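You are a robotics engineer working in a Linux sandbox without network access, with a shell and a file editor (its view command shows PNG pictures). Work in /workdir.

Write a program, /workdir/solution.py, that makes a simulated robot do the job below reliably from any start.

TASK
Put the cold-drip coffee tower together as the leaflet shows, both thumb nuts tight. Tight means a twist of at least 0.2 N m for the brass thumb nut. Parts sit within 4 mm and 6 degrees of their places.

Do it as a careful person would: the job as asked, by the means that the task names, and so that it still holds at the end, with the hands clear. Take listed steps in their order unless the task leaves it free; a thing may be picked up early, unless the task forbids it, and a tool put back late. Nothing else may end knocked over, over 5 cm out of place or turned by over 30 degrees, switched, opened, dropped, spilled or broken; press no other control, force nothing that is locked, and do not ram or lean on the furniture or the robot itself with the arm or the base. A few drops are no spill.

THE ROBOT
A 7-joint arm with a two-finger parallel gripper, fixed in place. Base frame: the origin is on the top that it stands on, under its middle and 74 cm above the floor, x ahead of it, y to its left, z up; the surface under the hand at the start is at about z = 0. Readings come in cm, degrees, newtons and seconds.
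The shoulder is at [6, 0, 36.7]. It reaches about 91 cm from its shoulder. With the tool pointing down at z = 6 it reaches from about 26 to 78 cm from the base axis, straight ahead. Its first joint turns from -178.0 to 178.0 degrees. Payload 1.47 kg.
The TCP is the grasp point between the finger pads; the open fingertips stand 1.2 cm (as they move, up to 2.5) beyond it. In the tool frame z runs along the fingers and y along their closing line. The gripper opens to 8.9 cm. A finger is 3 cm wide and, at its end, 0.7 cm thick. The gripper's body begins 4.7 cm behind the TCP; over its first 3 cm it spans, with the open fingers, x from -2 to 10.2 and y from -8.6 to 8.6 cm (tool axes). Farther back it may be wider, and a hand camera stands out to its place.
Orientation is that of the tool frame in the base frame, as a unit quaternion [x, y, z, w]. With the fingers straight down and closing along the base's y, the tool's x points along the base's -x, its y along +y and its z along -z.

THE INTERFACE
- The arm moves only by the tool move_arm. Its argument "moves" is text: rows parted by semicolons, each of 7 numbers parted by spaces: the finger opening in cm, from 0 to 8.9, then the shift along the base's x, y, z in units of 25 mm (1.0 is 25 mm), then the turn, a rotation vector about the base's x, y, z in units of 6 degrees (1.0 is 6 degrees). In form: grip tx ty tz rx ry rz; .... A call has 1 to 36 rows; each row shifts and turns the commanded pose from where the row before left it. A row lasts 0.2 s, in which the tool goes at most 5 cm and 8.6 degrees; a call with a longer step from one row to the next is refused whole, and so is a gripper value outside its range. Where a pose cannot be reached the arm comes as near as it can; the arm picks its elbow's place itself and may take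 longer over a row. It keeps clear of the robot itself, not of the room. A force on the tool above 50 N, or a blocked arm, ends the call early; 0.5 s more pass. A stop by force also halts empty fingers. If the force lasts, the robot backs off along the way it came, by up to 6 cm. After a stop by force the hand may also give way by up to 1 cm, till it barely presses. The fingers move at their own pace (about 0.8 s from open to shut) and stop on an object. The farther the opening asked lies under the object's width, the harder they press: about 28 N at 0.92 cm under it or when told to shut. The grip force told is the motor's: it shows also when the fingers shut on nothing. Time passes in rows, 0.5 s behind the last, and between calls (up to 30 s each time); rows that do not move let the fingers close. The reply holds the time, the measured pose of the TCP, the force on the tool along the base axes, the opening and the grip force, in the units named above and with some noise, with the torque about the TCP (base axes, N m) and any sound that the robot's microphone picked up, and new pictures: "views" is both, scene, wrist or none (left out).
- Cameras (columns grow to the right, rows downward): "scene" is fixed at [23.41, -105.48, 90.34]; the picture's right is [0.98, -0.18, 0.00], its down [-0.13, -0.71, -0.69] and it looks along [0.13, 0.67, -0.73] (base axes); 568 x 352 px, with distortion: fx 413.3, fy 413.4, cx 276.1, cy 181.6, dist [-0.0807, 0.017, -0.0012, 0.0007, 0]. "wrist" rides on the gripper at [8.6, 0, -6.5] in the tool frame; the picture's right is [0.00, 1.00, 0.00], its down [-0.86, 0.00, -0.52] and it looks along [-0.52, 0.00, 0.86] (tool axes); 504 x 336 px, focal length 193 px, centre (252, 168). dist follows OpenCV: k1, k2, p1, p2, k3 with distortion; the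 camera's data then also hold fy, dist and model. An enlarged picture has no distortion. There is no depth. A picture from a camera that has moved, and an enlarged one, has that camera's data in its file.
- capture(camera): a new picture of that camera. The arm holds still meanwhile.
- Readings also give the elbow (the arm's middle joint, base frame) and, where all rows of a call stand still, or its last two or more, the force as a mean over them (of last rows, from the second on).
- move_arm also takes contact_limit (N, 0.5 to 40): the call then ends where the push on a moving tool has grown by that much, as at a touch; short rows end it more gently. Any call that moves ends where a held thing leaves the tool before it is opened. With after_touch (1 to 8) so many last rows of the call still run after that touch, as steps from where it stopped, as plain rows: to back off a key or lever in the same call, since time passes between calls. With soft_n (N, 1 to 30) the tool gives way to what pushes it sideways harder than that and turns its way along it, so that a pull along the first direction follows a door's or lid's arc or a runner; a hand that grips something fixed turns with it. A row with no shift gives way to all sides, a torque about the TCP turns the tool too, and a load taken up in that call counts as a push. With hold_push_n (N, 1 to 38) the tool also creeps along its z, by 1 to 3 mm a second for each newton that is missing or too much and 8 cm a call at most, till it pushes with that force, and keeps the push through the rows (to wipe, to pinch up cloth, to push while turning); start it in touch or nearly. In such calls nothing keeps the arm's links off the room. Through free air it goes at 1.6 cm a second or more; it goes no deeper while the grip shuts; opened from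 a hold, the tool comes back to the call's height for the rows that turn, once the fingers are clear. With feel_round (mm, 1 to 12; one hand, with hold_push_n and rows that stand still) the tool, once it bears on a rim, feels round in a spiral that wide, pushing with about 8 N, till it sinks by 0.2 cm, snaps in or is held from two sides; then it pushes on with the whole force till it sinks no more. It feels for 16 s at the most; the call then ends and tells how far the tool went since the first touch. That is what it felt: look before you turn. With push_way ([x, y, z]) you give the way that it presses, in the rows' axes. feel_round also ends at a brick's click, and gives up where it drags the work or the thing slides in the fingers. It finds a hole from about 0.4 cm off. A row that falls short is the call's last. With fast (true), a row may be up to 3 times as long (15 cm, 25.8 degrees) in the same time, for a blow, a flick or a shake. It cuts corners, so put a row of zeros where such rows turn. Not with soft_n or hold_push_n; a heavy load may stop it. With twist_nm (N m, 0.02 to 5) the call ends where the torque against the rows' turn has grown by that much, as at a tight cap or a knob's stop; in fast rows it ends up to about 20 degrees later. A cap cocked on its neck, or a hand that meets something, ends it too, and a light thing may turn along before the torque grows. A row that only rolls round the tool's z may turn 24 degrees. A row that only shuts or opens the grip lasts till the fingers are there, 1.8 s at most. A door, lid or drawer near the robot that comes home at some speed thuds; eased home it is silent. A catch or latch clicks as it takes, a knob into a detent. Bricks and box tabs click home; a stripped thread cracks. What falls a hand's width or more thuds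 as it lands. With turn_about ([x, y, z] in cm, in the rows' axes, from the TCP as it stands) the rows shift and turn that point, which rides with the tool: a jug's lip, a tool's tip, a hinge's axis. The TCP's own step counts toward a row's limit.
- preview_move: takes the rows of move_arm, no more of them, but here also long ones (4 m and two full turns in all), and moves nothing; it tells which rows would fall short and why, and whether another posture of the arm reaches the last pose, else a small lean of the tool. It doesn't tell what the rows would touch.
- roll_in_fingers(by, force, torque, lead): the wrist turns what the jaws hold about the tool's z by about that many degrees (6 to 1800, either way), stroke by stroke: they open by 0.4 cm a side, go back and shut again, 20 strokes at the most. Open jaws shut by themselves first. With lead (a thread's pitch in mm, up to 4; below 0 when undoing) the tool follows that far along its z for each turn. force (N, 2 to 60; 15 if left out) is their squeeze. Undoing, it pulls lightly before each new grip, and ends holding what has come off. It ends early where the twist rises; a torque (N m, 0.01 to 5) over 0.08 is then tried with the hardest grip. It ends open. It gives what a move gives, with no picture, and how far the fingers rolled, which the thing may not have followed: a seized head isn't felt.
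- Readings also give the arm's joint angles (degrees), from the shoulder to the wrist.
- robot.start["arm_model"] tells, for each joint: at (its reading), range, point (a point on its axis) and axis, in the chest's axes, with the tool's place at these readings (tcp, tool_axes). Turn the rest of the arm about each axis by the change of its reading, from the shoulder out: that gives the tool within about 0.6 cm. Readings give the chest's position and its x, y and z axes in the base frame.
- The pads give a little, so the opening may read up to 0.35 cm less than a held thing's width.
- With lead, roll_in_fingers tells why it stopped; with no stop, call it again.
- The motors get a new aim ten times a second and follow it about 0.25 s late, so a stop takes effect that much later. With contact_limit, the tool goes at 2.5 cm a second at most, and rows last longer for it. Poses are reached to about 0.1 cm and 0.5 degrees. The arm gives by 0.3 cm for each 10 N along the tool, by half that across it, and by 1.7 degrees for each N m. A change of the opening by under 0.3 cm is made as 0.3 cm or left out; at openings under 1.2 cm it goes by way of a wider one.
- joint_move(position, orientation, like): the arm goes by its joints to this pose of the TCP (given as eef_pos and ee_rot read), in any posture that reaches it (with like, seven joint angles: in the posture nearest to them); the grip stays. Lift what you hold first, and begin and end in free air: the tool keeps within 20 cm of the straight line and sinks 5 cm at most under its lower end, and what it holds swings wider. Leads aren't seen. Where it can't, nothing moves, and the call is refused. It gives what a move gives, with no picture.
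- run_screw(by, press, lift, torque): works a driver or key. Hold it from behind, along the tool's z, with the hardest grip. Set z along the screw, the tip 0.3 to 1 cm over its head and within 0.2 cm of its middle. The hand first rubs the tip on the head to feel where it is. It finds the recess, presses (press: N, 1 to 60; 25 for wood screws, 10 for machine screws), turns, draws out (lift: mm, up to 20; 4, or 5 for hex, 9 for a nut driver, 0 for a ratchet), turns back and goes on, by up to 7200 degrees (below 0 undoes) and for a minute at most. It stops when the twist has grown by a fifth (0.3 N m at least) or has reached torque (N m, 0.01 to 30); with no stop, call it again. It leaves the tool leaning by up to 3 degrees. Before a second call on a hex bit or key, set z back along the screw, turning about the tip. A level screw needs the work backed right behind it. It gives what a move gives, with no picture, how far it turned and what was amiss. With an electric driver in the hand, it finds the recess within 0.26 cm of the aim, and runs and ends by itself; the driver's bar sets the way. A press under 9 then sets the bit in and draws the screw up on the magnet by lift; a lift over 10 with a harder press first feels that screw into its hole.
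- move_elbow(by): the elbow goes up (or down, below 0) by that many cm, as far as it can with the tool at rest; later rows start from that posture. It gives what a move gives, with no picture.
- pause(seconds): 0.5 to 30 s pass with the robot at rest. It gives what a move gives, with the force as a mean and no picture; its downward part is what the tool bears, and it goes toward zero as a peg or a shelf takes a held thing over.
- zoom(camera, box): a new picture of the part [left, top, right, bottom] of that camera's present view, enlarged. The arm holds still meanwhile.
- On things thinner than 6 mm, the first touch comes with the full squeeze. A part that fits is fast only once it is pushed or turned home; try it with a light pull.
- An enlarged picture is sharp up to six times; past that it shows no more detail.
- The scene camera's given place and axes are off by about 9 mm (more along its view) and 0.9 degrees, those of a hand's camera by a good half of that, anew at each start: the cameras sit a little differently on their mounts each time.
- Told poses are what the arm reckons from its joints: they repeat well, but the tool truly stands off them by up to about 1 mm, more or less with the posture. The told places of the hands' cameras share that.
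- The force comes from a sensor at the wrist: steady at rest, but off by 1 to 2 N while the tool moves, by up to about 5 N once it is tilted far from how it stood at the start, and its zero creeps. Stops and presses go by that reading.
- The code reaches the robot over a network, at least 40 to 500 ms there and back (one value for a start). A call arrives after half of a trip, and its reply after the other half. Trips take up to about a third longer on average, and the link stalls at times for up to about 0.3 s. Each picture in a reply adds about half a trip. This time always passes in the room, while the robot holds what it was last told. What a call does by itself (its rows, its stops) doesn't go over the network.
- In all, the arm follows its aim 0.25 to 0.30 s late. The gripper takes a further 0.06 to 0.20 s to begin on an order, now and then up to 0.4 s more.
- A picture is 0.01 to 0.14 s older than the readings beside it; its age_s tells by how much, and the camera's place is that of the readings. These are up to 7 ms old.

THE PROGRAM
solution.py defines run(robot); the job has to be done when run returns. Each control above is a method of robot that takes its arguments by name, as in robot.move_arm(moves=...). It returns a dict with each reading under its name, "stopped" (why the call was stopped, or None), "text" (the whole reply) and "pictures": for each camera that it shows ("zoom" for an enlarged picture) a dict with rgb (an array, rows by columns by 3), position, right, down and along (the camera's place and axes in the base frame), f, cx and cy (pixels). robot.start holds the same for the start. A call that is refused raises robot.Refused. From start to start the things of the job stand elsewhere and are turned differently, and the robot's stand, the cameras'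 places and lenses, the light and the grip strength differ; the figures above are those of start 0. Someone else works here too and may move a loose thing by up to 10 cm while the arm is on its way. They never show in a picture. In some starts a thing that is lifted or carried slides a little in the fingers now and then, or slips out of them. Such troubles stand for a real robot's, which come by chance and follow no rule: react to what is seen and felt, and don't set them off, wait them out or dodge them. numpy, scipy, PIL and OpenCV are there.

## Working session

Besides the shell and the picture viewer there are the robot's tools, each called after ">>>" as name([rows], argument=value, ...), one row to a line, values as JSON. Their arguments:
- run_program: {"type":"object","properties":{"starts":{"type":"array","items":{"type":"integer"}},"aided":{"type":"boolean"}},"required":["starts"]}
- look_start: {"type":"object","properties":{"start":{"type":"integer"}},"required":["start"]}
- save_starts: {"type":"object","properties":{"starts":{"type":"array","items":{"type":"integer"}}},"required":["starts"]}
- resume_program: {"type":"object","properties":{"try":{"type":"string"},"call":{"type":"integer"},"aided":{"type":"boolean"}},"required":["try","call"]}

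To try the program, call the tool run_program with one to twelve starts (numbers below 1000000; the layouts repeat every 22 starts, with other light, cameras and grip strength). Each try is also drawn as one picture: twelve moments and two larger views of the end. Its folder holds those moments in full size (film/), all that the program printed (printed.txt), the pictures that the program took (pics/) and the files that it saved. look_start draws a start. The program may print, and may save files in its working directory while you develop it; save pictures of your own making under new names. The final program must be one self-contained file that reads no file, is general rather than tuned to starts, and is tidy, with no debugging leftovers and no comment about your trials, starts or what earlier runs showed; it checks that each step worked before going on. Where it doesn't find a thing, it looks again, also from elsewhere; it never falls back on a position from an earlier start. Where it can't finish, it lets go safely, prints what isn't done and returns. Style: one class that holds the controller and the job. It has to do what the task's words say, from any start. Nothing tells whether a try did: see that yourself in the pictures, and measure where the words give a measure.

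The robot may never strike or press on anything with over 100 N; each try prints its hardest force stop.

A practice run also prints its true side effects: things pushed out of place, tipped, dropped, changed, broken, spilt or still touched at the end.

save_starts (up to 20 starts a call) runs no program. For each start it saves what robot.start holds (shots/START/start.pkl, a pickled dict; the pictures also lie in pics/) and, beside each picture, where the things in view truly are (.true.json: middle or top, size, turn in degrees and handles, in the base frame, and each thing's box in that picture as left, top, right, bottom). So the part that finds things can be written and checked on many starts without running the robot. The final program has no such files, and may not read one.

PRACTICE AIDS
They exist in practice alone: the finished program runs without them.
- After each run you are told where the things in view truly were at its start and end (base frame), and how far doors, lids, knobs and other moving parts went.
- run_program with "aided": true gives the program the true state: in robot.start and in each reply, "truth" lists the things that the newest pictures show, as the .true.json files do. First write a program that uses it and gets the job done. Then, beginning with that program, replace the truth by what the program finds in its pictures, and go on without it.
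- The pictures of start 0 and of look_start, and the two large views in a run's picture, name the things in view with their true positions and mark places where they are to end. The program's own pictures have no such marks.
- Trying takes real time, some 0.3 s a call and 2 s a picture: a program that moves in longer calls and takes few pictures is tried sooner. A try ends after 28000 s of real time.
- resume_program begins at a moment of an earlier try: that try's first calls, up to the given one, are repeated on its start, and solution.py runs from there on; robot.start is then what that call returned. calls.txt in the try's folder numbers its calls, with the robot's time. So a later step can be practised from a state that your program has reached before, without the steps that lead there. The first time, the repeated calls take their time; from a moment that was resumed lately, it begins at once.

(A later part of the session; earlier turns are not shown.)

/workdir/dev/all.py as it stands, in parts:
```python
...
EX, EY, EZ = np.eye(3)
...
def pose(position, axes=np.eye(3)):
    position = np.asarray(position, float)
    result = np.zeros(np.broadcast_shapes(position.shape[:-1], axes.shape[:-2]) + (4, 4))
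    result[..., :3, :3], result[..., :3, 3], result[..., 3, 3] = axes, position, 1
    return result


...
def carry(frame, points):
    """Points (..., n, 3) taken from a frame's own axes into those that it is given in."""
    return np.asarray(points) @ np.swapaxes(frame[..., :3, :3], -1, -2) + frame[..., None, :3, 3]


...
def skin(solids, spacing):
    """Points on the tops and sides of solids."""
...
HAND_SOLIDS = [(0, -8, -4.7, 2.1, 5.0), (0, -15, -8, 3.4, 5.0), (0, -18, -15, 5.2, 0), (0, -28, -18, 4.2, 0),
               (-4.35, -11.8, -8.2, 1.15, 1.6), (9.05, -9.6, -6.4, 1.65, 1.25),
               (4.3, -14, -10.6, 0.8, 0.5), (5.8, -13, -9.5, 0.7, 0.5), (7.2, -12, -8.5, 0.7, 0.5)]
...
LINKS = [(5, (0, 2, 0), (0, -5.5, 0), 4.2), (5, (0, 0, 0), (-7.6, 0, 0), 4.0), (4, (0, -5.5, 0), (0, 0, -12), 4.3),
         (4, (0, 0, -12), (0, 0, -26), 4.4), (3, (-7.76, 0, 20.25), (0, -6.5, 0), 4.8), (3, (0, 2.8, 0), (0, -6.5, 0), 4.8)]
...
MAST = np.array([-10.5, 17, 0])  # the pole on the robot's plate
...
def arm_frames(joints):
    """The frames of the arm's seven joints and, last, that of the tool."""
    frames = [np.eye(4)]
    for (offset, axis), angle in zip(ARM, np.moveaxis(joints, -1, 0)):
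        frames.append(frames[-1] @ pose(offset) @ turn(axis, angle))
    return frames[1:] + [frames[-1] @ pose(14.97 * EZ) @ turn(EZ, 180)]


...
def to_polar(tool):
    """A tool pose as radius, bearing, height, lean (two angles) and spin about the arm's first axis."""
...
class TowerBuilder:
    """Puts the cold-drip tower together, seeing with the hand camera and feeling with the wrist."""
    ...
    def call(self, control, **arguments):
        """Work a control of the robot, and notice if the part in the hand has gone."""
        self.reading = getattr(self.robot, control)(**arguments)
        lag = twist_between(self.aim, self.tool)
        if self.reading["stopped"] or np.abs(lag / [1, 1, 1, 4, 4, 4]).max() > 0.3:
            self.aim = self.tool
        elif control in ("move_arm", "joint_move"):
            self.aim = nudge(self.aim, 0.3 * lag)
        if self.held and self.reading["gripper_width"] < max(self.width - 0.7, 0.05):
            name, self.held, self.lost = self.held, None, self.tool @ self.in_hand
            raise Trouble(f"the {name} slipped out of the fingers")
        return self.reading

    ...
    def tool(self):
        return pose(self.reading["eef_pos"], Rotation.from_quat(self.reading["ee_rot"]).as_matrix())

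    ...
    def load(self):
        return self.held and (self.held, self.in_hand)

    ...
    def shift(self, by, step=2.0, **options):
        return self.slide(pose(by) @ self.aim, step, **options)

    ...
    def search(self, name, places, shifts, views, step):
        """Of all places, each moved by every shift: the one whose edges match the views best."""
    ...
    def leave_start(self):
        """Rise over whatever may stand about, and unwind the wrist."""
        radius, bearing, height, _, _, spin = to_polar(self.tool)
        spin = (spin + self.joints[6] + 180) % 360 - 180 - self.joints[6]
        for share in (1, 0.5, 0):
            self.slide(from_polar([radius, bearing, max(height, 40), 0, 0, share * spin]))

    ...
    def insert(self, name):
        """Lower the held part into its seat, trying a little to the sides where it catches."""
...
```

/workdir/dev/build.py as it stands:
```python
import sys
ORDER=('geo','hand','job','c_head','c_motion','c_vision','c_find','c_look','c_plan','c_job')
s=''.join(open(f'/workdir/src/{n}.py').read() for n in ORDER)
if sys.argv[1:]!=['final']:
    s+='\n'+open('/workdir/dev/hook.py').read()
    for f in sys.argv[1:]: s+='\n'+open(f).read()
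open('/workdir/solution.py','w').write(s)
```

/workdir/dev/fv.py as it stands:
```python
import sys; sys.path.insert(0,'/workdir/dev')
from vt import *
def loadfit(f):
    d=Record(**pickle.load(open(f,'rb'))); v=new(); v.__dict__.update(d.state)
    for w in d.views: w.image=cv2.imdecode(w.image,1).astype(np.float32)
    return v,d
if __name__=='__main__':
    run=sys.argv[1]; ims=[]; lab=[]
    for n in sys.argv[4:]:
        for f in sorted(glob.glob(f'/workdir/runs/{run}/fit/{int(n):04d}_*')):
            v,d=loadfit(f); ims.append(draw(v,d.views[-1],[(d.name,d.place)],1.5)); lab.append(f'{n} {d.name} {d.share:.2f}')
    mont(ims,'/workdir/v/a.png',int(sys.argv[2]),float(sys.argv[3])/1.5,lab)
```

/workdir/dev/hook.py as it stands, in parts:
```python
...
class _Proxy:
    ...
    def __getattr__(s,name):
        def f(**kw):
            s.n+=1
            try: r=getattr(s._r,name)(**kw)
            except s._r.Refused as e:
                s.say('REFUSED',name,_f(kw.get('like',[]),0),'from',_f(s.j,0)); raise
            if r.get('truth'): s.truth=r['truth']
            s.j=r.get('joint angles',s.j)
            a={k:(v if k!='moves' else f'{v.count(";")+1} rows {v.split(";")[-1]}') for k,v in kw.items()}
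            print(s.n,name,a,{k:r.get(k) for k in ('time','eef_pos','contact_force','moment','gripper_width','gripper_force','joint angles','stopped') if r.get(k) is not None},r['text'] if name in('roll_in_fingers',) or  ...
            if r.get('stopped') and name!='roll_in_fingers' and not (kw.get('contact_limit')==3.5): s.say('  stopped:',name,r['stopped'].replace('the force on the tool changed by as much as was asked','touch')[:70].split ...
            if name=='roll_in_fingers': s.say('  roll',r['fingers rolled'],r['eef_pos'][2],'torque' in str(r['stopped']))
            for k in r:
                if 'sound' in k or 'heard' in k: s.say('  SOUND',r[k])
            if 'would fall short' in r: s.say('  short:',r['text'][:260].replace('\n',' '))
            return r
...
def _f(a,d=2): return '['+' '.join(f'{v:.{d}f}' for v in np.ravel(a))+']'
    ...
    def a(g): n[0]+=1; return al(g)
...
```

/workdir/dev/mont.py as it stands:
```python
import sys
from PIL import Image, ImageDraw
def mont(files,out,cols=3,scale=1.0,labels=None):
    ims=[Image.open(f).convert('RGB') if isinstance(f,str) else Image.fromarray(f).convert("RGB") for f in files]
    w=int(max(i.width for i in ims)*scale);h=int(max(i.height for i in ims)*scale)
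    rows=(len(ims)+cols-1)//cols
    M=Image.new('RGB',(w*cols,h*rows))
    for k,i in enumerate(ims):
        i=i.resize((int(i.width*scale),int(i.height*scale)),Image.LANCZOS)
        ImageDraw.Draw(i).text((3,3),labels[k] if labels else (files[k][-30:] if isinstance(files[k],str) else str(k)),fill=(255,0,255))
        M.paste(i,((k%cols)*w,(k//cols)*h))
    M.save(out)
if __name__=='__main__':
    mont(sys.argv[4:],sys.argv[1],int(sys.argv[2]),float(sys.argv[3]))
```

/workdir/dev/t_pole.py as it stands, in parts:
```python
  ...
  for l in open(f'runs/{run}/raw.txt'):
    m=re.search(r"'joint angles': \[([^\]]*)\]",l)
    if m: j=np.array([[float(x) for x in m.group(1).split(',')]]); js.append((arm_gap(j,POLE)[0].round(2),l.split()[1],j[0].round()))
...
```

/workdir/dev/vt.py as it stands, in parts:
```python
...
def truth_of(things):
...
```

```bash
cd /workdir && cat > dev/t_side.py <<'E'
import sys; sys.path.insert(0,'/workdir/dev')
from vt import *
for s in sorted(int(d) for d in os.listdir('/workdir/shots')):
    st=pickle.load(open(f'/workdir/shots/{s}/start.pkl','rb')); sc=st['pictures']['scene']; sc={k:np.array(v) for k,v in sc.items() if k in('position','along')}
    gaze=sc['position']-sc['along']*sc['position'][2]/sc['along'][2]; b=to_polar(pose(gaze))[1]
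    th=json.load(open(f'/workdir/shots/{s}/pics/000_scene.true.json'))['things']; P=truth_of(th)
    bs=[to_polar(T)[1]-b for n,T in P.items()]; leaf=[t for t in th if t['name']=='leaflet']
    rel=(np.degrees(np.arctan2(sc['along'][1],sc['along'][0]))-b+180)%360-180
    tcp=to_polar(pose(st['eef_pos']))
    print(s,'gaze r %.0f b %.0f'%tuple(to_polar(pose(gaze))[:2]),'side',np.sign(np.cross(gaze,sc['position'])[2]),'look dir rel %.0f'%rel,'parts %.0f..%.0f'%(min(bs),max(bs)),'stand %.0f'%(to_polar(P['stand'])[1]-b),'leaflet',[round(to_polar(pose(t['centre']))[1]-b) for t in leaf],'hand r %.0f b %.0f'%(tcp[0],tcp[1]-b), 'axis yaw',[ (t['yaw']) for t in th if t['name']=='wooden valve holder'])
E
python3 dev/t_side.py
```

```text
0 gaze r 40 b -33 side -1.0 look dir rel 112 parts -30..8 stand -9 leaflet [] hand r 46 b -12 axis yaw [-40.0]
1 gaze r 34 b 28 side 1.0 look dir rel -172 parts -13..59 stand 9 leaflet [] hand r 47 b 31 axis yaw [-175.0]
2 gaze r 45 b -80 side 1.0 look dir rel -144 parts -6..90 stand 16 leaflet [] hand r 44 b 52 axis yaw [95.0]
3 gaze r 41 b 36 side 1.0 look dir rel -166 parts -17..29 stand -7 leaflet [-43] hand r 47 b -27 axis yaw []
4 gaze r 33 b -31 side 1.0 look dir rel -159 parts -16..51 stand 10 leaflet [-29] hand r 33 b -28 axis yaw []
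5 gaze r 43 b -27 side 1.0 look dir rel -148 parts -7..70 stand 1 leaflet [] hand r 33 b 45 axis yaw [131.0]
6 gaze r 17 b -8 side -1.0 look dir rel 177 parts -26..77 stand -2 leaflet [] hand r 33 b 54 axis yaw [140.0]
7 gaze r 34 b -30 side 1.0 look dir rel -165 parts -16..72 stand 8 leaflet [] hand r 46 b 58 axis yaw [140.0]
8 gaze r 55 b 29 side 1.0 look dir rel -55 parts -13..43 stand 5 leaflet [-33] hand r 40 b -35 axis yaw []
9 gaze r 40 b 27 side 1.0 look dir rel 178 parts -12..56 stand 6 leaflet [] hand r 50 b 58 axis yaw [-175.0]
10 gaze r 44 b 18 side 1.0 look dir rel -140 parts -11..67 stand 5 leaflet [-25] hand r 40 b -5 axis yaw []
11 gaze r 37 b 21 side 1.0 look dir rel -159 parts -4..60 stand -4 leaflet [] hand r 39 b 34 axis yaw [-175.0]
12 gaze r 26 b -88 side 1.0 look dir rel -132 parts 6..114 stand 7 leaflet [] hand r 48 b 36 axis yaw []
13 gaze r 39 b -10 side -1.0 look dir rel -180 parts -25..64 stand -9 leaflet [] hand r 38 b 27 axis yaw [139.0]
15 gaze r 33 b -5 side 1.0 look dir rel -140 parts 0..58 stand 12 leaflet [-14] hand r 40 b -4 axis yaw []
16 gaze r 53 b 23 side 1.0 look dir rel -67 parts -14..54 stand 5 leaflet [] hand r 41 b -45 axis yaw []
17 gaze r 42 b -23 side 1.0 look dir rel -162 parts -25..76 stand 3 leaflet [] hand r 37 b 46 axis yaw [140.0]
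18 gaze r 40 b -23 side 1.0 look dir rel -70 parts -9..80 stand 13 leaflet [] hand r 40 b 14 axis yaw [140.0]
19 gaze r 44 b 21 side 1.0 look dir rel -149 parts -16..51 stand 15 leaflet [] hand r 38 b 33 axis yaw [-175.0]
```

```bash
cd /workdir && awk '$1>=733 && $1<=759' runs/024_start3/raw.txt | grep -v pause | grep -v zoom | sed -e "s/'//g; s/contact_force/F/; s/gripper_width.*joint angles/j/; s/moment[^]]*]//; s/time: [0-9.]*,//" | cut -c1-230; cat dev/fz.py; ls runs/024_start3/fit | tail -5
```

```text
734 move_arm {moves: 1 rows 1.0000 -0.0125 -0.0076 -0.0002 0.0598 -0.0851 -0.0093} { eef_pos: [45.19, 21.66, 40.56], F: [-0.3, 0.3, -0.2], , j: [29.2, 25.8, 0.9, 69.7, -1.7, 118.6, -3.5]} 
737 move_arm {moves: 1 rows 1.0000 -0.0092 0.0001 -0.0111 -0.1164 0.1643 0.0173} { eef_pos: [45.13, 21.71, 40.58], F: [-0.1, 0.4, -0.2], , j: [29.4, 26.7, 1.0, 68.5, -2.2, 119.8, -3.6]} 
740 move_arm {moves: 1 rows 1.0000 -0.0018 -0.0058 -0.0177 -0.1124 0.1894 -0.0046} { eef_pos: [45.1, 21.69, 40.44], F: [-0.5, 0.5, -0.6], , j: [29.3, 28.2, 1.0, 66.8, -2.1, 121.5, -3.9]} 
743 move_arm {moves: 1 rows 1.0000 0.0008 -0.0025 -0.0094 -0.1528 0.2164 -0.0102} { eef_pos: [45.15, 21.69, 40.44], F: [-0.5, 0.2, -0.5], , j: [29.3, 30.1, 0.9, 64.3, -1.9, 123.7, -3.5]} 
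746 move_arm {moves: 1 rows 1.0000 -0.0052 -0.0026 -0.0145 -0.1621 0.2298 0.0203} { eef_pos: [45.1, 21.68, 40.48], F: [-0.5, 0.3, -0.4], , j: [29.6, 31.7, 0.9, 62.1, -2.6, 125.8, -3.7]} 
749 move_arm {moves: 19 rows  1.0000 0.0000 0.0000 -0.0593 0.0000 0.0000 0.0000, contact_limit: 3.5} { eef_pos: [45.09, 21.67, 39.7], F: [-0.5, 0.3, 1.1], , j: [29.6, 31.5, 1.0, 63.7, -2.6, 124.5, -3.6], stopped: "stopped in row 8
750 move_arm {moves: 1 rows 1.0000 0.0000 0.0000 0.2400 0.0000 0.0000 0.0000} { eef_pos: [45.11, 21.67, 40.3], F: [-0.6, 0.4, 0.0], , j: [29.6, 31.7, 1.0, 62.4, -2.6, 125.5, -3.6]} 
753 move_arm {moves: 1 rows 1.0000 0.0507 0.0006 -0.0316 -0.1113 0.2411 -0.0218} { eef_pos: [45.27, 21.69, 40.18], F: [-0.3, 0.3, -0.4], , j: [29.3, 34.2, 0.9, 59.1, -2.1, 128.1, -3.6]} 
756 move_arm {moves: 1 rows 1.0000 -0.0044 -0.0017 0.0004 -0.0539 0.0584 0.0210} { eef_pos: [45.25, 21.7, 40.19], F: [-0.4, 0.4, -0.4], , j: [29.5, 34.7, 1.0, 58.5, -2.5, 128.6, -4.0]} 
759 move_arm {moves: 1 rows 1.0000 -0.0121 -0.0257 0.0234 0.0000 0.0000 0.0000} { eef_pos: [45.19, 21.6, 40.25], F: [-0.6, 0.5, -0.2], , j: [29.5, 34.4, 1.0, 58.9, -2.6, 128.6, -4.0]} 
import sys; sys.path.insert(0,'/workdir/dev')
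from fv import *
# fz.py cols scale run:call[:s]  -> crops around the part
ims=[];lab=[]
for a in sys.argv[3:]:
    run,n,*o=a.split(':')
    for f in sorted(glob.glob(f'/workdir/runs/{run}*/fit/{int(n):04d}_*')):
        v,d=loadfit(f); w=d.views[-1]; T=d.start if 's' in o else d.place; k=float(sys.argv[2])
        im=draw(v,w,[] if 'n' in o else [(d.name,T)],k)
        p=v.project(w,carry(T,skin(shape_of(d.name).solids,1.)))*k
        a0=np.clip(p.min(0)-25,0,None).astype(int); a1=(p.max(0)+25).astype(int)
        ims.append(im[a0[1]:a1[1],a0[0]:a1[0]]); lab.append(f'{n} {d.name} {d.share:.2f}')
H=max(i.shape[0] for i in ims); W=max(i.shape[1] for i in ims)
ims=[np.pad(i,((0,H-i.shape[0]),(0,W-i.shape[1]),(0,0))) for i in ims]
mont(ims,'/workdir/v/a.png',int(sys.argv[1]),1,lab)
0954_lid.pkl
0956_valve.pkl
0961_valve.pkl
0964_valve.pkl
0970_valve.pkl
```

```bash
cd /workdir && rm -f v/a.png; python3 dev/fz.py 3 1.2 024_start3:728:n 024_start3:728 024_start3:758 024_start0:562:n 024_start0:569 024_start0:804; python3 -c "
import cv2; print(cv2.imread('/workdir/v/a.png').shape)"; cat dev/fv.py
```

```text
(690, 414, 3)
import sys; sys.path.insert(0,'/workdir/dev')
from vt import *
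def loadfit(f):
    d=Record(**pickle.load(open(f,'rb'))); v=new(); v.__dict__.update(d.state)
    for w in d.views: w.image=cv2.imdecode(w.image,1).astype(np.float32)
    return v,d
if __name__=='__main__':
    run=sys.argv[1]; ims=[]; lab=[]
    for n in sys.argv[4:]:
        for f in sorted(glob.glob(f'/workdir/runs/{run}/fit/{int(n):04d}_*')):
            v,d=loadfit(f); ims.append(draw(v,d.views[-1],[(d.name,d.place)],1.5)); lab.append(f'{n} {d.name} {d.share:.2f}')
    mont(ims,'/workdir/v/a.png',int(sys.argv[2]),float(sys.argv[3])/1.5,lab)
```

View /workdir/v/a.png

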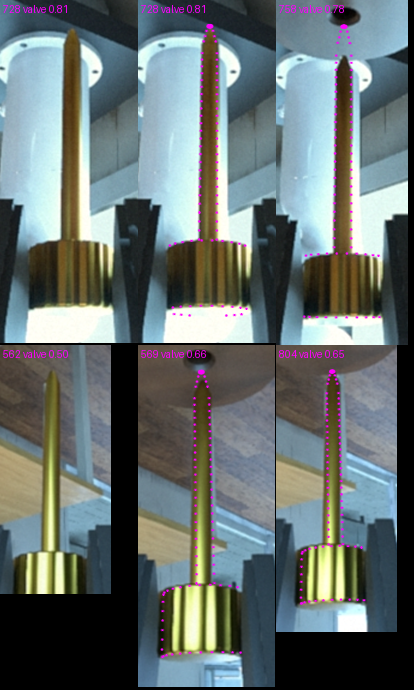

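```bash
cd /workdir && ls runs/024_start0/fit | grep valve | sed -n 1,16p | tr '\n' ' '; rm -f v/a.png; python3 dev/fz.py 4 1.0 024_start0:527 024_start0:532 024_start0:535 024_start3:712 024_start3:717 024_start3:720 024_start3:694 024_start3:485; python3 -c "
import cv2; print(cv2.imread('/workdir/v/a.png').shape)"
```

```text
0060_valve.pkl 0065_valve.pkl 0068_valve.pkl 0071_valve.pkl 0082_valve.pkl 0500_valve.pkl 0527_valve.pkl 0532_valve.pkl 0535_valve.pkl 0561_valve.pkl 0562_valve.pkl 0566_valve.pkl 0569_valve.pkl 0572_valve.pkl 0575_valve.pkl 0576_valve.pkl (588, 516, 3)
```

View /workdir/v/a.png

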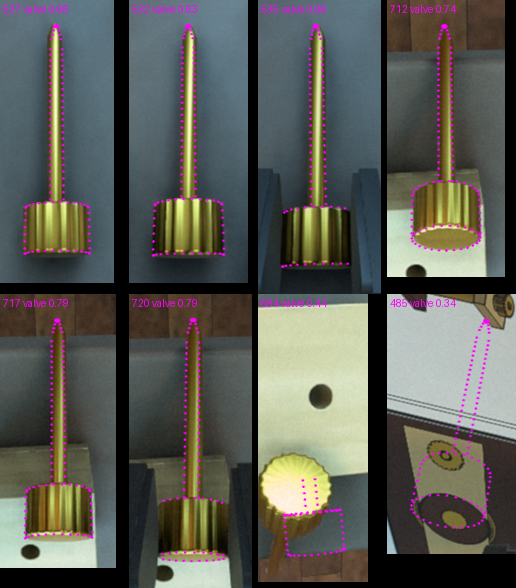

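```bash
cd /workdir && cat > dev/t_ref.py <<'E'
import sys,re; sys.path.insert(0,'/workdir/dev')
from vt import *
num=lambda t:np.array([float(x) for x in t.replace(',',' ').split()])
def feats(a,b):
    J=np.linspace(a,b,25); F=arm_frames(J); T=F[-1]; out=[]
    m=[]
    for joint,first,second,radius in LINKS:
        c=carry(F[joint],np.linspace(first,second,8)); m.append(np.linalg.norm((c-MAST)[...,:2],axis=-1).min()-radius)
    hand=carry(T,skin(HAND_SOLIDS,1.5))
    up=carry(F[2],np.linspace([0,0,-29.3],[0,0,0],10)); fore=carry(F[4],np.linspace([0,0,-30],[0,0,-8],10))
    d=lambda p,q:np.linalg.norm(p[:,:,None]-q[:,None],axis=-1).min()
    wr=carry(F[5],np.linspace([0,0,0],[-7.6,0,0],4))
    line=np.linspace(T[0,:3,3],T[-1,:3,3],25)
    return f'mast {min(m):.1f}(L{np.argmin(m)}) hand-upper {d(hand,up):.1f} hand-fore {d(hand,fore):.1f} wrist-upper {d(wr,up):.1f} sink {min(T[0,2,3],T[-1,2,3])-T[:,2,3].min():.1f} dev {np.linalg.norm(T[:,:3,3]-line,axis=1).max():.0f} j4max {J[:,3].max():.0f}',min(m)
seen=set(); ok=[]
for f in sorted(glob.glob('/workdir/runs/02[4-9]*/log.txt')):
    for l in open(f):
        m=re.search(r'REFUSED joint_move \[([^\]]*)\] from \[([^\]]*)\]',l)
        if m and m.group(0) not in seen:
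            seen.add(m.group(0)); b,a=num(m.group(1)),num(m.group(2)); print(f[18:-8],a.astype(int),b.astype(int),feats(a,b)[0])
    j=None
    for l in open(f.replace('log','raw')):
        m=re.search(r"'joint angles': \[([^\]]*)\]",l)
        if m:
            k=num(m.group(1))
            if 'joint_move' in l[:18] and j is not None:
                like=num(re.search(r"'like': \[([^\]]*)\]",l).group(1)); ok.append((j,k,like,f[18:-8]+':'+l.split()[0]))
            j=k
pickle.dump(ok,open('/tmp/ok.pkl','wb'))
print(len(ok),'accepted; far from like:')
for j,k,like,t in sorted(ok,key=lambda o:-np.abs(o[1]-o[2]).max())[:8]: print(t,j.astype(int),like.astype(int),k.astype(int))
E
python3 dev/t_ref.py | cut -c1-200
```

```text
start0 [-118  -20   44  163  -89  -69   37] [-94  16  25 161 -71 -75   3] mast 17.3(L4) hand-upper 16.1 hand-fore 0.7 wrist-upper 20.9 sink 0.0 dev 3 j4max 163
start0 [-60  19  19 140 -79 -28  28] [-36 -15   0 149 -33  -2  -6] mast 16.1(L5) hand-upper 27.3 hand-fore 3.8 wrist-upper 29.5 sink 0.0 dev 3 j4max 149
start0 [-60  19  19 140 -79 -28  28] [-35  -3   3 137 -25   5 -13] mast 22.1(L5) hand-upper 27.3 hand-fore 3.8 wrist-upper 32.6 sink 0.0 dev 3 j4max 140
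start0 [-60  19  19 140 -79 -28  28] [-32  -2   1 139 -24   2 -15] mast 22.5(L5) hand-upper 27.3 hand-fore 3.8 wrist-upper 32.6 sink 0.0 dev 3 j4max 140
start0 [-60  19  19 140 -79 -28  28] [-37  -3   4 135 -25   7 -13] mast 22.1(L5) hand-upper 27.3 hand-fore 3.8 wrist-upper 32.6 sink 0.0 dev 4 j4max 140
start0 [-40  24  -1 144 -56 -41  -8] [-27  -1  -6 137 -13   0 -31] mast 23.2(L5) hand-upper 26.6 hand-fore 3.3 wrist-upper 31.6 sink 0.0 dev 3 j4max 144
start0 [-40  24  -1 144 -56 -41  -8] [-22  -1 -10 140 -13  -7 -40] mast 23.1(L5) hand-upper 26.6 hand-fore 3.3 wrist-upper 31.6 sink 0.0 dev 3 j4max 144
start0 [-40  24  -1 144 -56 -41  -8] [-32   1  -1 141  -2  -7 -49] mast 24.2(L5) hand-upper 26.6 hand-fore 3.3 wrist-upper 31.6 sink 0.0 dev 3 j4max 144
start0 [-40  24  -1 144 -56 -41  -8] [-24  -1  -9 139 -13  -5 -40] mast 23.2(L5) hand-upper 26.6 hand-fore 3.3 wrist-upper 31.6 sink 0.0 dev 3 j4max 144
start12 [ -93  -37    0  148    0   68 -102] [-90 -38  13 150 -13  69  99] mast 6.4(L4) hand-upper 22.8 hand-fore 10.8 wrist-upper 29.1 sink 0.1 dev 0 j4max 150
start12 [-68 -12   6 142   7  50  56] [-85 -51  18 160  14  71  -1] mast 5.0(L4) hand-upper 17.8 hand-fore 9.7 wrist-upper 24.3 sink 0.0 dev 2 j4max 160
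start12 [-95 -45  12 142  15  91 -36] [-85 -51  18 160  14  71  -1] mast 5.6(L4) hand-upper 17.8 hand-fore 11.0 wrist-upper 24.3 sink 0.0 dev 0 j4max 160
start12 [-91 -50  15 151  18  90 -10] [-85 -51  18 160  14  71  -1] mast 5.6(L4) hand-upper 17.2 hand-fore 11.0 wrist-upper 24.3 sink 0.0 dev 0 j4max 160
start12 [-89 -47  10 144  27  89 -35] [-85 -52  15 154  12  78   0] mast 5.3(L4) hand-upper 18.5 hand-fore 11.2 wrist-upper 27.3 sink 0.0 dev 0 j4max 154
start12 [-89 -47  10 144  27  89 -35] [-85 -52  14 151  11  81   0] mast 5.1(L4) hand-upper 19.1 hand-fore 11.3 wrist-upper 28.6 sink 0.0 dev 0 j4max 151
start12 [ -39   15   28  158 -129  -17   34] [-10  -5  12 149 -55  21 -22] mast 18.6(L5) hand-upper 16.1 hand-fore 4.5 wrist-upper 21.0 sink 0.1 dev 5 j4max 158
start12 [ -39   15   28  158 -129  -17   34] [-11  -6  13 146 -55  24 -21] mast 18.2(L5) hand-upper 16.1 hand-fore 4.5 wrist-upper 21.0 sink 0.1 dev 6 j4max 158
start12 [ 14  18 -29 172 -70 -34 -42] [ 18  -3 -18 156 -25  12 -60] mast 20.2(L5) hand-upper 15.0 hand-fore 3.5 wrist-upper 18.1 sink 0.1 dev 4 j4max 172
start12 [ 13   5 -16 172 -59 -21 -45] [ 12 -13  -8 146 -20  28 -67] mast 16.6(L5) hand-upper 16.7 hand-fore 4.2 wrist-upper 18.1 sink 0.0 dev 5 j4max 172
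start12 [ 13   5 -16 172 -59 -21 -45] [ 16 -15  -9 156 -24  17 -67] mast 16.2(L5) hand-upper 16.7 hand-fore 4.2 wrist-upper 18.1 sink 0.0 dev 3 j4max 172
start12 [ 13   5 -16 172 -59 -21 -45] [ 16 -15  -9 153 -24  20 -66] mast 16.2(L5) hand-upper 16.7 hand-fore 4.2 wrist-upper 18.1 sink 0.0 dev 4 j4max 172
start12 [-105  -52   -3  146   17   82  -79] [-93 -49  -2 156  19  65 -71] mast 6.2(L4) hand-upper 20.9 hand-fore 10.7 wrist-upper 26.3 sink 0.0 dev 0 j4max 156
start17 [ -80   -9   77  161   34   37 -142] [-121   -5  122  172   52   20 -158] mast 18.5(L5) hand-upper 19.5 hand-fore 7.4 wrist-upper 18.1 sink 0.0 dev 1 j4max 172
start17 [ -47  -28   40  173   25   44 -137] [ -84  -16   81  172   38   32 -148] mast 8.5(L5) hand-upper 17.8 hand-fore 8.4 wrist-upper 17.5 sink 0.0 dev 1 j4max 173
start17 [ -47  -28   40  173   25   44 -137] [ -84  -16   81  172   39   32 -148] mast 8.5(L5) hand-upper 17.8 hand-fore 8.4 wrist-upper 17.5 sink 0.0 dev 1 j4max 173
start17 [ -45  -11   35  172   34   45 -153] [ -85   -8   81  172   44   33 -156] mast 16.5(L5) hand-upper 18.2 hand-fore 8.5 wrist-upper 18.1 sink 0.0 dev 0 j4max 172
start17 [ -45  -11   35  172   34   45 -153] [-83  -8  79 172  43  33 -65] mast 16.5(L5) hand-upper 18.2 hand-fore 8.5 wrist-upper 18.1 sink 0.0 dev 0 j4max 172
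start17 [-33 -15  30 175  37  32  34] [-77 -10  76 173  45  26  28] mast 13.8(L5) hand-upper 18.5 hand-fore 8.0 wrist-upper 16.5 sink 0.0 dev 1 j4max 175
start17 [-46 -27  38 173  24  43  44] [-84 -16  81 172  39  32  32] mast 8.9(L5) hand-upper 17.9 hand-fore 8.4 wrist-upper 17.5 sink 0.0 dev 1 j4max 173
start17 [-92   9  57 162 -19  40 -95] [-131   30   88  171  -38   24  -86] mast 26.7(L5) hand-upper 21.0 hand-fore 7.8 wrist-upper 18.6 sink 1.1 dev 3 j4max 171
start17 [ -82   11   54  171    7   26 -116] [-131   30   88  171  -38   24  -86] mast 27.5(L5) hand-upper 21.0 hand-fore 7.8 wrist-upper 18.6 sink 0.0 dev 2 j4max 171
start17 [ -53  -11   40  173   10   35 -102] [-91   9  64 172 -15  29 -94] mast 17.0(L5) hand-upper 19.4 hand-fore 8.2 wrist-upper 17.5 sink 0.0 dev 2 j4max 173
start17 [ -4  18  -9  96 -37 118  54] [ 11  59 -17  73 -74 154 108] mast 30.1(L5) hand-upper 24.9 hand-fore 5.9 wrist-upper 39.8 sink 0.0 dev 4 j4max 96
start17 [-19  18   9  96 -39 121  57] [  7  63 -10  69 -73 157 114] mast 30.6(L5) hand-upper 23.7 hand-fore 5.4 wrist-upper 39.6 sink 0.0 dev 4 j4max 96
start17 [-18  17   8  91 -41 126  53] [ 11  59 -17  73 -74 154 108] mast 30.1(L5) hand-upper 24.9 hand-fore 5.9 wrist-upper 39.8 sink 0.2 dev 4 j4max 91
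start17 [-18  17   8  91 -41 126  53] [ 11  58 -16  73 -74 154 108] mast 30.1(L5) hand-upper 24.9 hand-fore 5.9 wrist-upper 39.8 sink 0.4 dev 4 j4max 91
start6 [ 152   15 -100  171   21   19  106] [116  -1 -67 157  11  41 110] mast 8.5(L5) hand-upper 21.7 hand-fore 7.4 wrist-upper 18.6 sink 0.7 dev 2 j4max 171
start9 [  5  21  67 157 102 -24 -80] [ 30  -3  34 145  50  20 -34] mast 14.3(L5) hand-upper 19.1 hand-fore 4.0 wrist-upper 24.2 sink 0.0 dev 4 j4max 157
start9 [  5  21  67 157 102 -24 -80] [ 30  -3  34 142  50  23 -34] mast 14.3(L5) hand-upper 19.1 hand-fore 4.0 wrist-upper 24.2 sink 0.0 dev 5 j4max 157
start9 [  5  21  67 157 102 -24 -80] [ 32   6  35 153  50   6 -37] mast 16.0(L5) hand-upper 19.1 hand-fore 4.0 wrist-upper 24.2 sink 0.0 dev 2 j4max 157
start9 [ 26  14  38 170  43 -22 -37] [ 41  -6  19 152  19  20 -12] mast 14.6(L5) hand-upper 18.7 hand-fore 4.1 wrist-upper 19.1 sink 0.0 dev 2 j4max 170
start9 [ 26  14  38 170  43 -22 -37] [ 39  -9  19 150  20  22 -21] mast 14.5(L5) hand-upper 18.7 hand-fore 4.1 wrist-upper 19.1 sink 0.0 dev 3 j4max 170
start9 [ 26  14  38 170  43 -22 -37] [ 40  -8  19 146  20  25 -21] mast 14.5(L5) hand-upper 18.7 hand-fore 4.1 wrist-upper 19.1 sink 0.0 dev 3 j4max 170
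start9 [ 26  14  38 170  43 -22 -37] [ 47  -6  12 153  -3  24  -8] mast 15.0(L5) hand-upper 18.7 hand-fore 4.1 wrist-upper 19.1 sink 0.0 dev 4 j4max 170
start9 [ 26  14  38 170  43 -22 -37] [ 45 -16  21 173  77   7 -23] mast 14.1(L5) hand-upper 16.0 hand-fore 4.1 wrist-upper 17.5 sink 0.0 dev 3 j4max 173
967 accepted; far from like:
start9:510 [  21   10   38   89    0  100 -161] [  9  31  -6  71  34 134  34] [  13  -10   31  111    8   79 -125]
start0:444 [-66  27  28 101  30  15 -43] [-76 -16  46 149   3  -6  12] [-69  20  32 110  26  10 -34]
start9:548 [ 61   9  -3 169  10 -19   1] [ 54   0  14 170  46  -2 -22] [ 70   0  -2 171  41  -2 -18]
start17:322 [-13   0 -13 117   0  62   9] [-27  -1   0 106   0  75   9] [-13  -2 -13 106   0  75   9]
start17:510 [-19   6  -4  97   4  96  13] [  9   1   2 106  19  96 -50] [ -2   1  14 106  19  95 -50]
start9:145 [ 26  -7   8 110 -11  59  35] [ 68   0 -35 129 -18  34  43] [ 56   0 -23 129 -18  34  43]
start0:445 [-69  20  32 110  26  10 -34] [-38   3   0 126   0  15   0] [-50   3  11 126  -1  15   1]
start12:555 [ 11  18 -35 141  18  34 162] [-34  -1   5 129  15  60 162] [-23  -1  -5 129  15  60 162]
```

```bash
cd /workdir && cat > dev/x_ref.py <<'E'
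def run(robot):
    b=TowerBuilder(robot); b.leave_start()
    def jm(j,like=True):
        j=np.array(j,float); T=arm_frames(j)[-1]
        try:
            b.aim=T; r=b.call('joint_move',position=T[:3,3].tolist(),orientation=Rotation.from_matrix(T[:3,:3]).as_quat().tolist(),**({'like':j.tolist()} if like else {}))
            return 'ok'+_f(b.joints-j,0)*int(np.abs(b.joints-j).max()>3) if not r['stopped'] else 'STOP'
        except robot.Refused as e:
            b.aim=b.tool; return 'REF'
    def creep(j):
        for k in range(6):
            if np.abs(b.joints-j).max()<4: return True
            for w in np.linspace(b.joints,j,4)[1:]: jm(w)
        return False
    home=np.array([-40,-10,0,110,0,80,0.])
    for a,g in (([-60,19,19,140,-79,-28,28],[-35,-3,3,137,-25,5,-13]),([-40,24,-1,144,-56,-41,-8],[-22,-1,-10,140,-13,-7,-40]),([-47,-28,40,165,25,44,-137],[-84,-16,81,164,38,32,-148])):
        a,g=np.array(a,float),np.array(g,float); print('tool',_f(to_polar(arm_frames(a)[-1]),0),_f(to_polar(arm_frames(g)[-1]),0))
        if arm_frames(a)[-1][2,3]<25: a[0]-=30; g[0]-=30
        jm(home); print('goal from home',jm(g)); jm(home)
        out=[]
        for f in (.2,.4,.6,.8,1,1.3,1.6):
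            out.append(f'{f}:{jm(a+f*(g-a)) if creep(a) else "-"}')
        print(' '.join(out)); creep(a); print('steps',[jm(a+f*(g-a)) for f in (.2,.4,.6,.8,1)],flush=True)
        if b.tool[2,3]<30: b.shift((30-b.tool[2,3])*EZ)
E
sed -i 's/,(\[-47,-28,40,165.*-148\])):/):/' dev/x_ref.py; python3 dev/build.py dev/x_ref.py
```

```text
(no output)
```

>>> run_program(starts=[0], aided=true)

```text
start 0: the program ran to its end; ended at 119 s after 81 calls; force stops 0; side effects: none; picture: runs/025_start0/film.png
truly, at the start (base frame, cm): coffee tower stand middle [44.1, -34.7, 12.1], turned -40.0 degrees; clear beaker middle [20.6, -28.3, 3.4], turned -139.0 degrees; dark shelf middle [24.4, -8.8, 0.7], turned 6.0 degrees; amber grounds cup middle [26.2, -40.3, 3.7], turned 59.0 degrees; coffee filter middle [34.4, -43.2, 3.0], turned 123.0 degrees; pale shelf middle [64.7, -45.8, 0.7], turned -26.0 degrees; blue water tank middle [37.3, -53.7, 4.6], turned 146.0 degrees; wooden tank lid middle [54.1, -51.5, 1.0], turned -138.0 degrees; brass drip valve middle [58.2, -63.3, 0.7], turned 170.0 degrees; brass thumb nut middle [29.5, -47.0, 0.8], turned 146.0 degrees; brass thumb nut middle [57.7, -31.0, 0.8], turned 131.0 degrees; wooden valve holder middle [48.4, -61.9, 2.0], turned -40.0 degrees
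truly, at the end (base frame, cm): coffee tower stand middle [44.1, -34.6, 12.1], turned -42.0 degrees; clear beaker middle [20.6, -28.3, 3.4], turned -139.0 degrees; dark shelf middle [24.4, -8.8, 0.7], turned 6.0 degrees; amber grounds cup middle [26.2, -40.3, 3.7], turned 59.0 degrees; coffee filter middle [34.4, -43.2, 3.0], turned 123.0 degrees; pale shelf middle [64.7, -45.8, 0.7], turned -26.0 degrees; blue water tank middle [37.3, -53.7, 4.6], turned 146.0 degrees; wooden tank lid middle [54.1, -51.5, 1.0], turned -138.0 degrees; brass drip valve middle [58.2, -63.3, 0.7], turned 170.0 degrees; brass thumb nut middle [29.5, -47.0, 0.8], turned 146.0 degrees; brass thumb nut middle [57.7, -31.0, 0.8], turned 131.0 degrees; wooden valve holder middle [48.4, -61.9, 2.0], turned -40.0 degrees
tool [48 -18 20 20 -38 31] [55 -30 34 -4 -41 35]
goal from home ok[6 0 -6 -0 -1 0 1]
0.2:ok 0.4:ok 0.6:ok[-2 0 1 -1 -7 0 6] 0.8:ok 1:ok[-9 0 10 0 3 -0 -2] 1.3:ok 1.6:ok
steps ['ok', 'ok', 'ok', 'ok[-7 0 7 -0 -2 0 1]', 'ok[-11 0 11 0 1 -1 -1]']
tool [50 -20 19 20 -44 47] [56 -30 34 -0 -48 51]
goal from home ok[3 0 -4 -0 -6 0 5]
0.2:ok 0.4:ok 0.6:ok[3 0 -4 -0 -4 -0 3] 0.8:ok[6 0 -7 -0 -5 -0 5] 1:ok[2 0 -4 -1 -16 0 14] 1.3:ok 1.6:ok
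steps ['ok', 'ok', 'ok[5 0 -5 -0 -1 -0 2]', 'ok[5 0 -6 -1 -5 0 4]', 'ok[1 0 -4 -1 -12 -0 11]']
```

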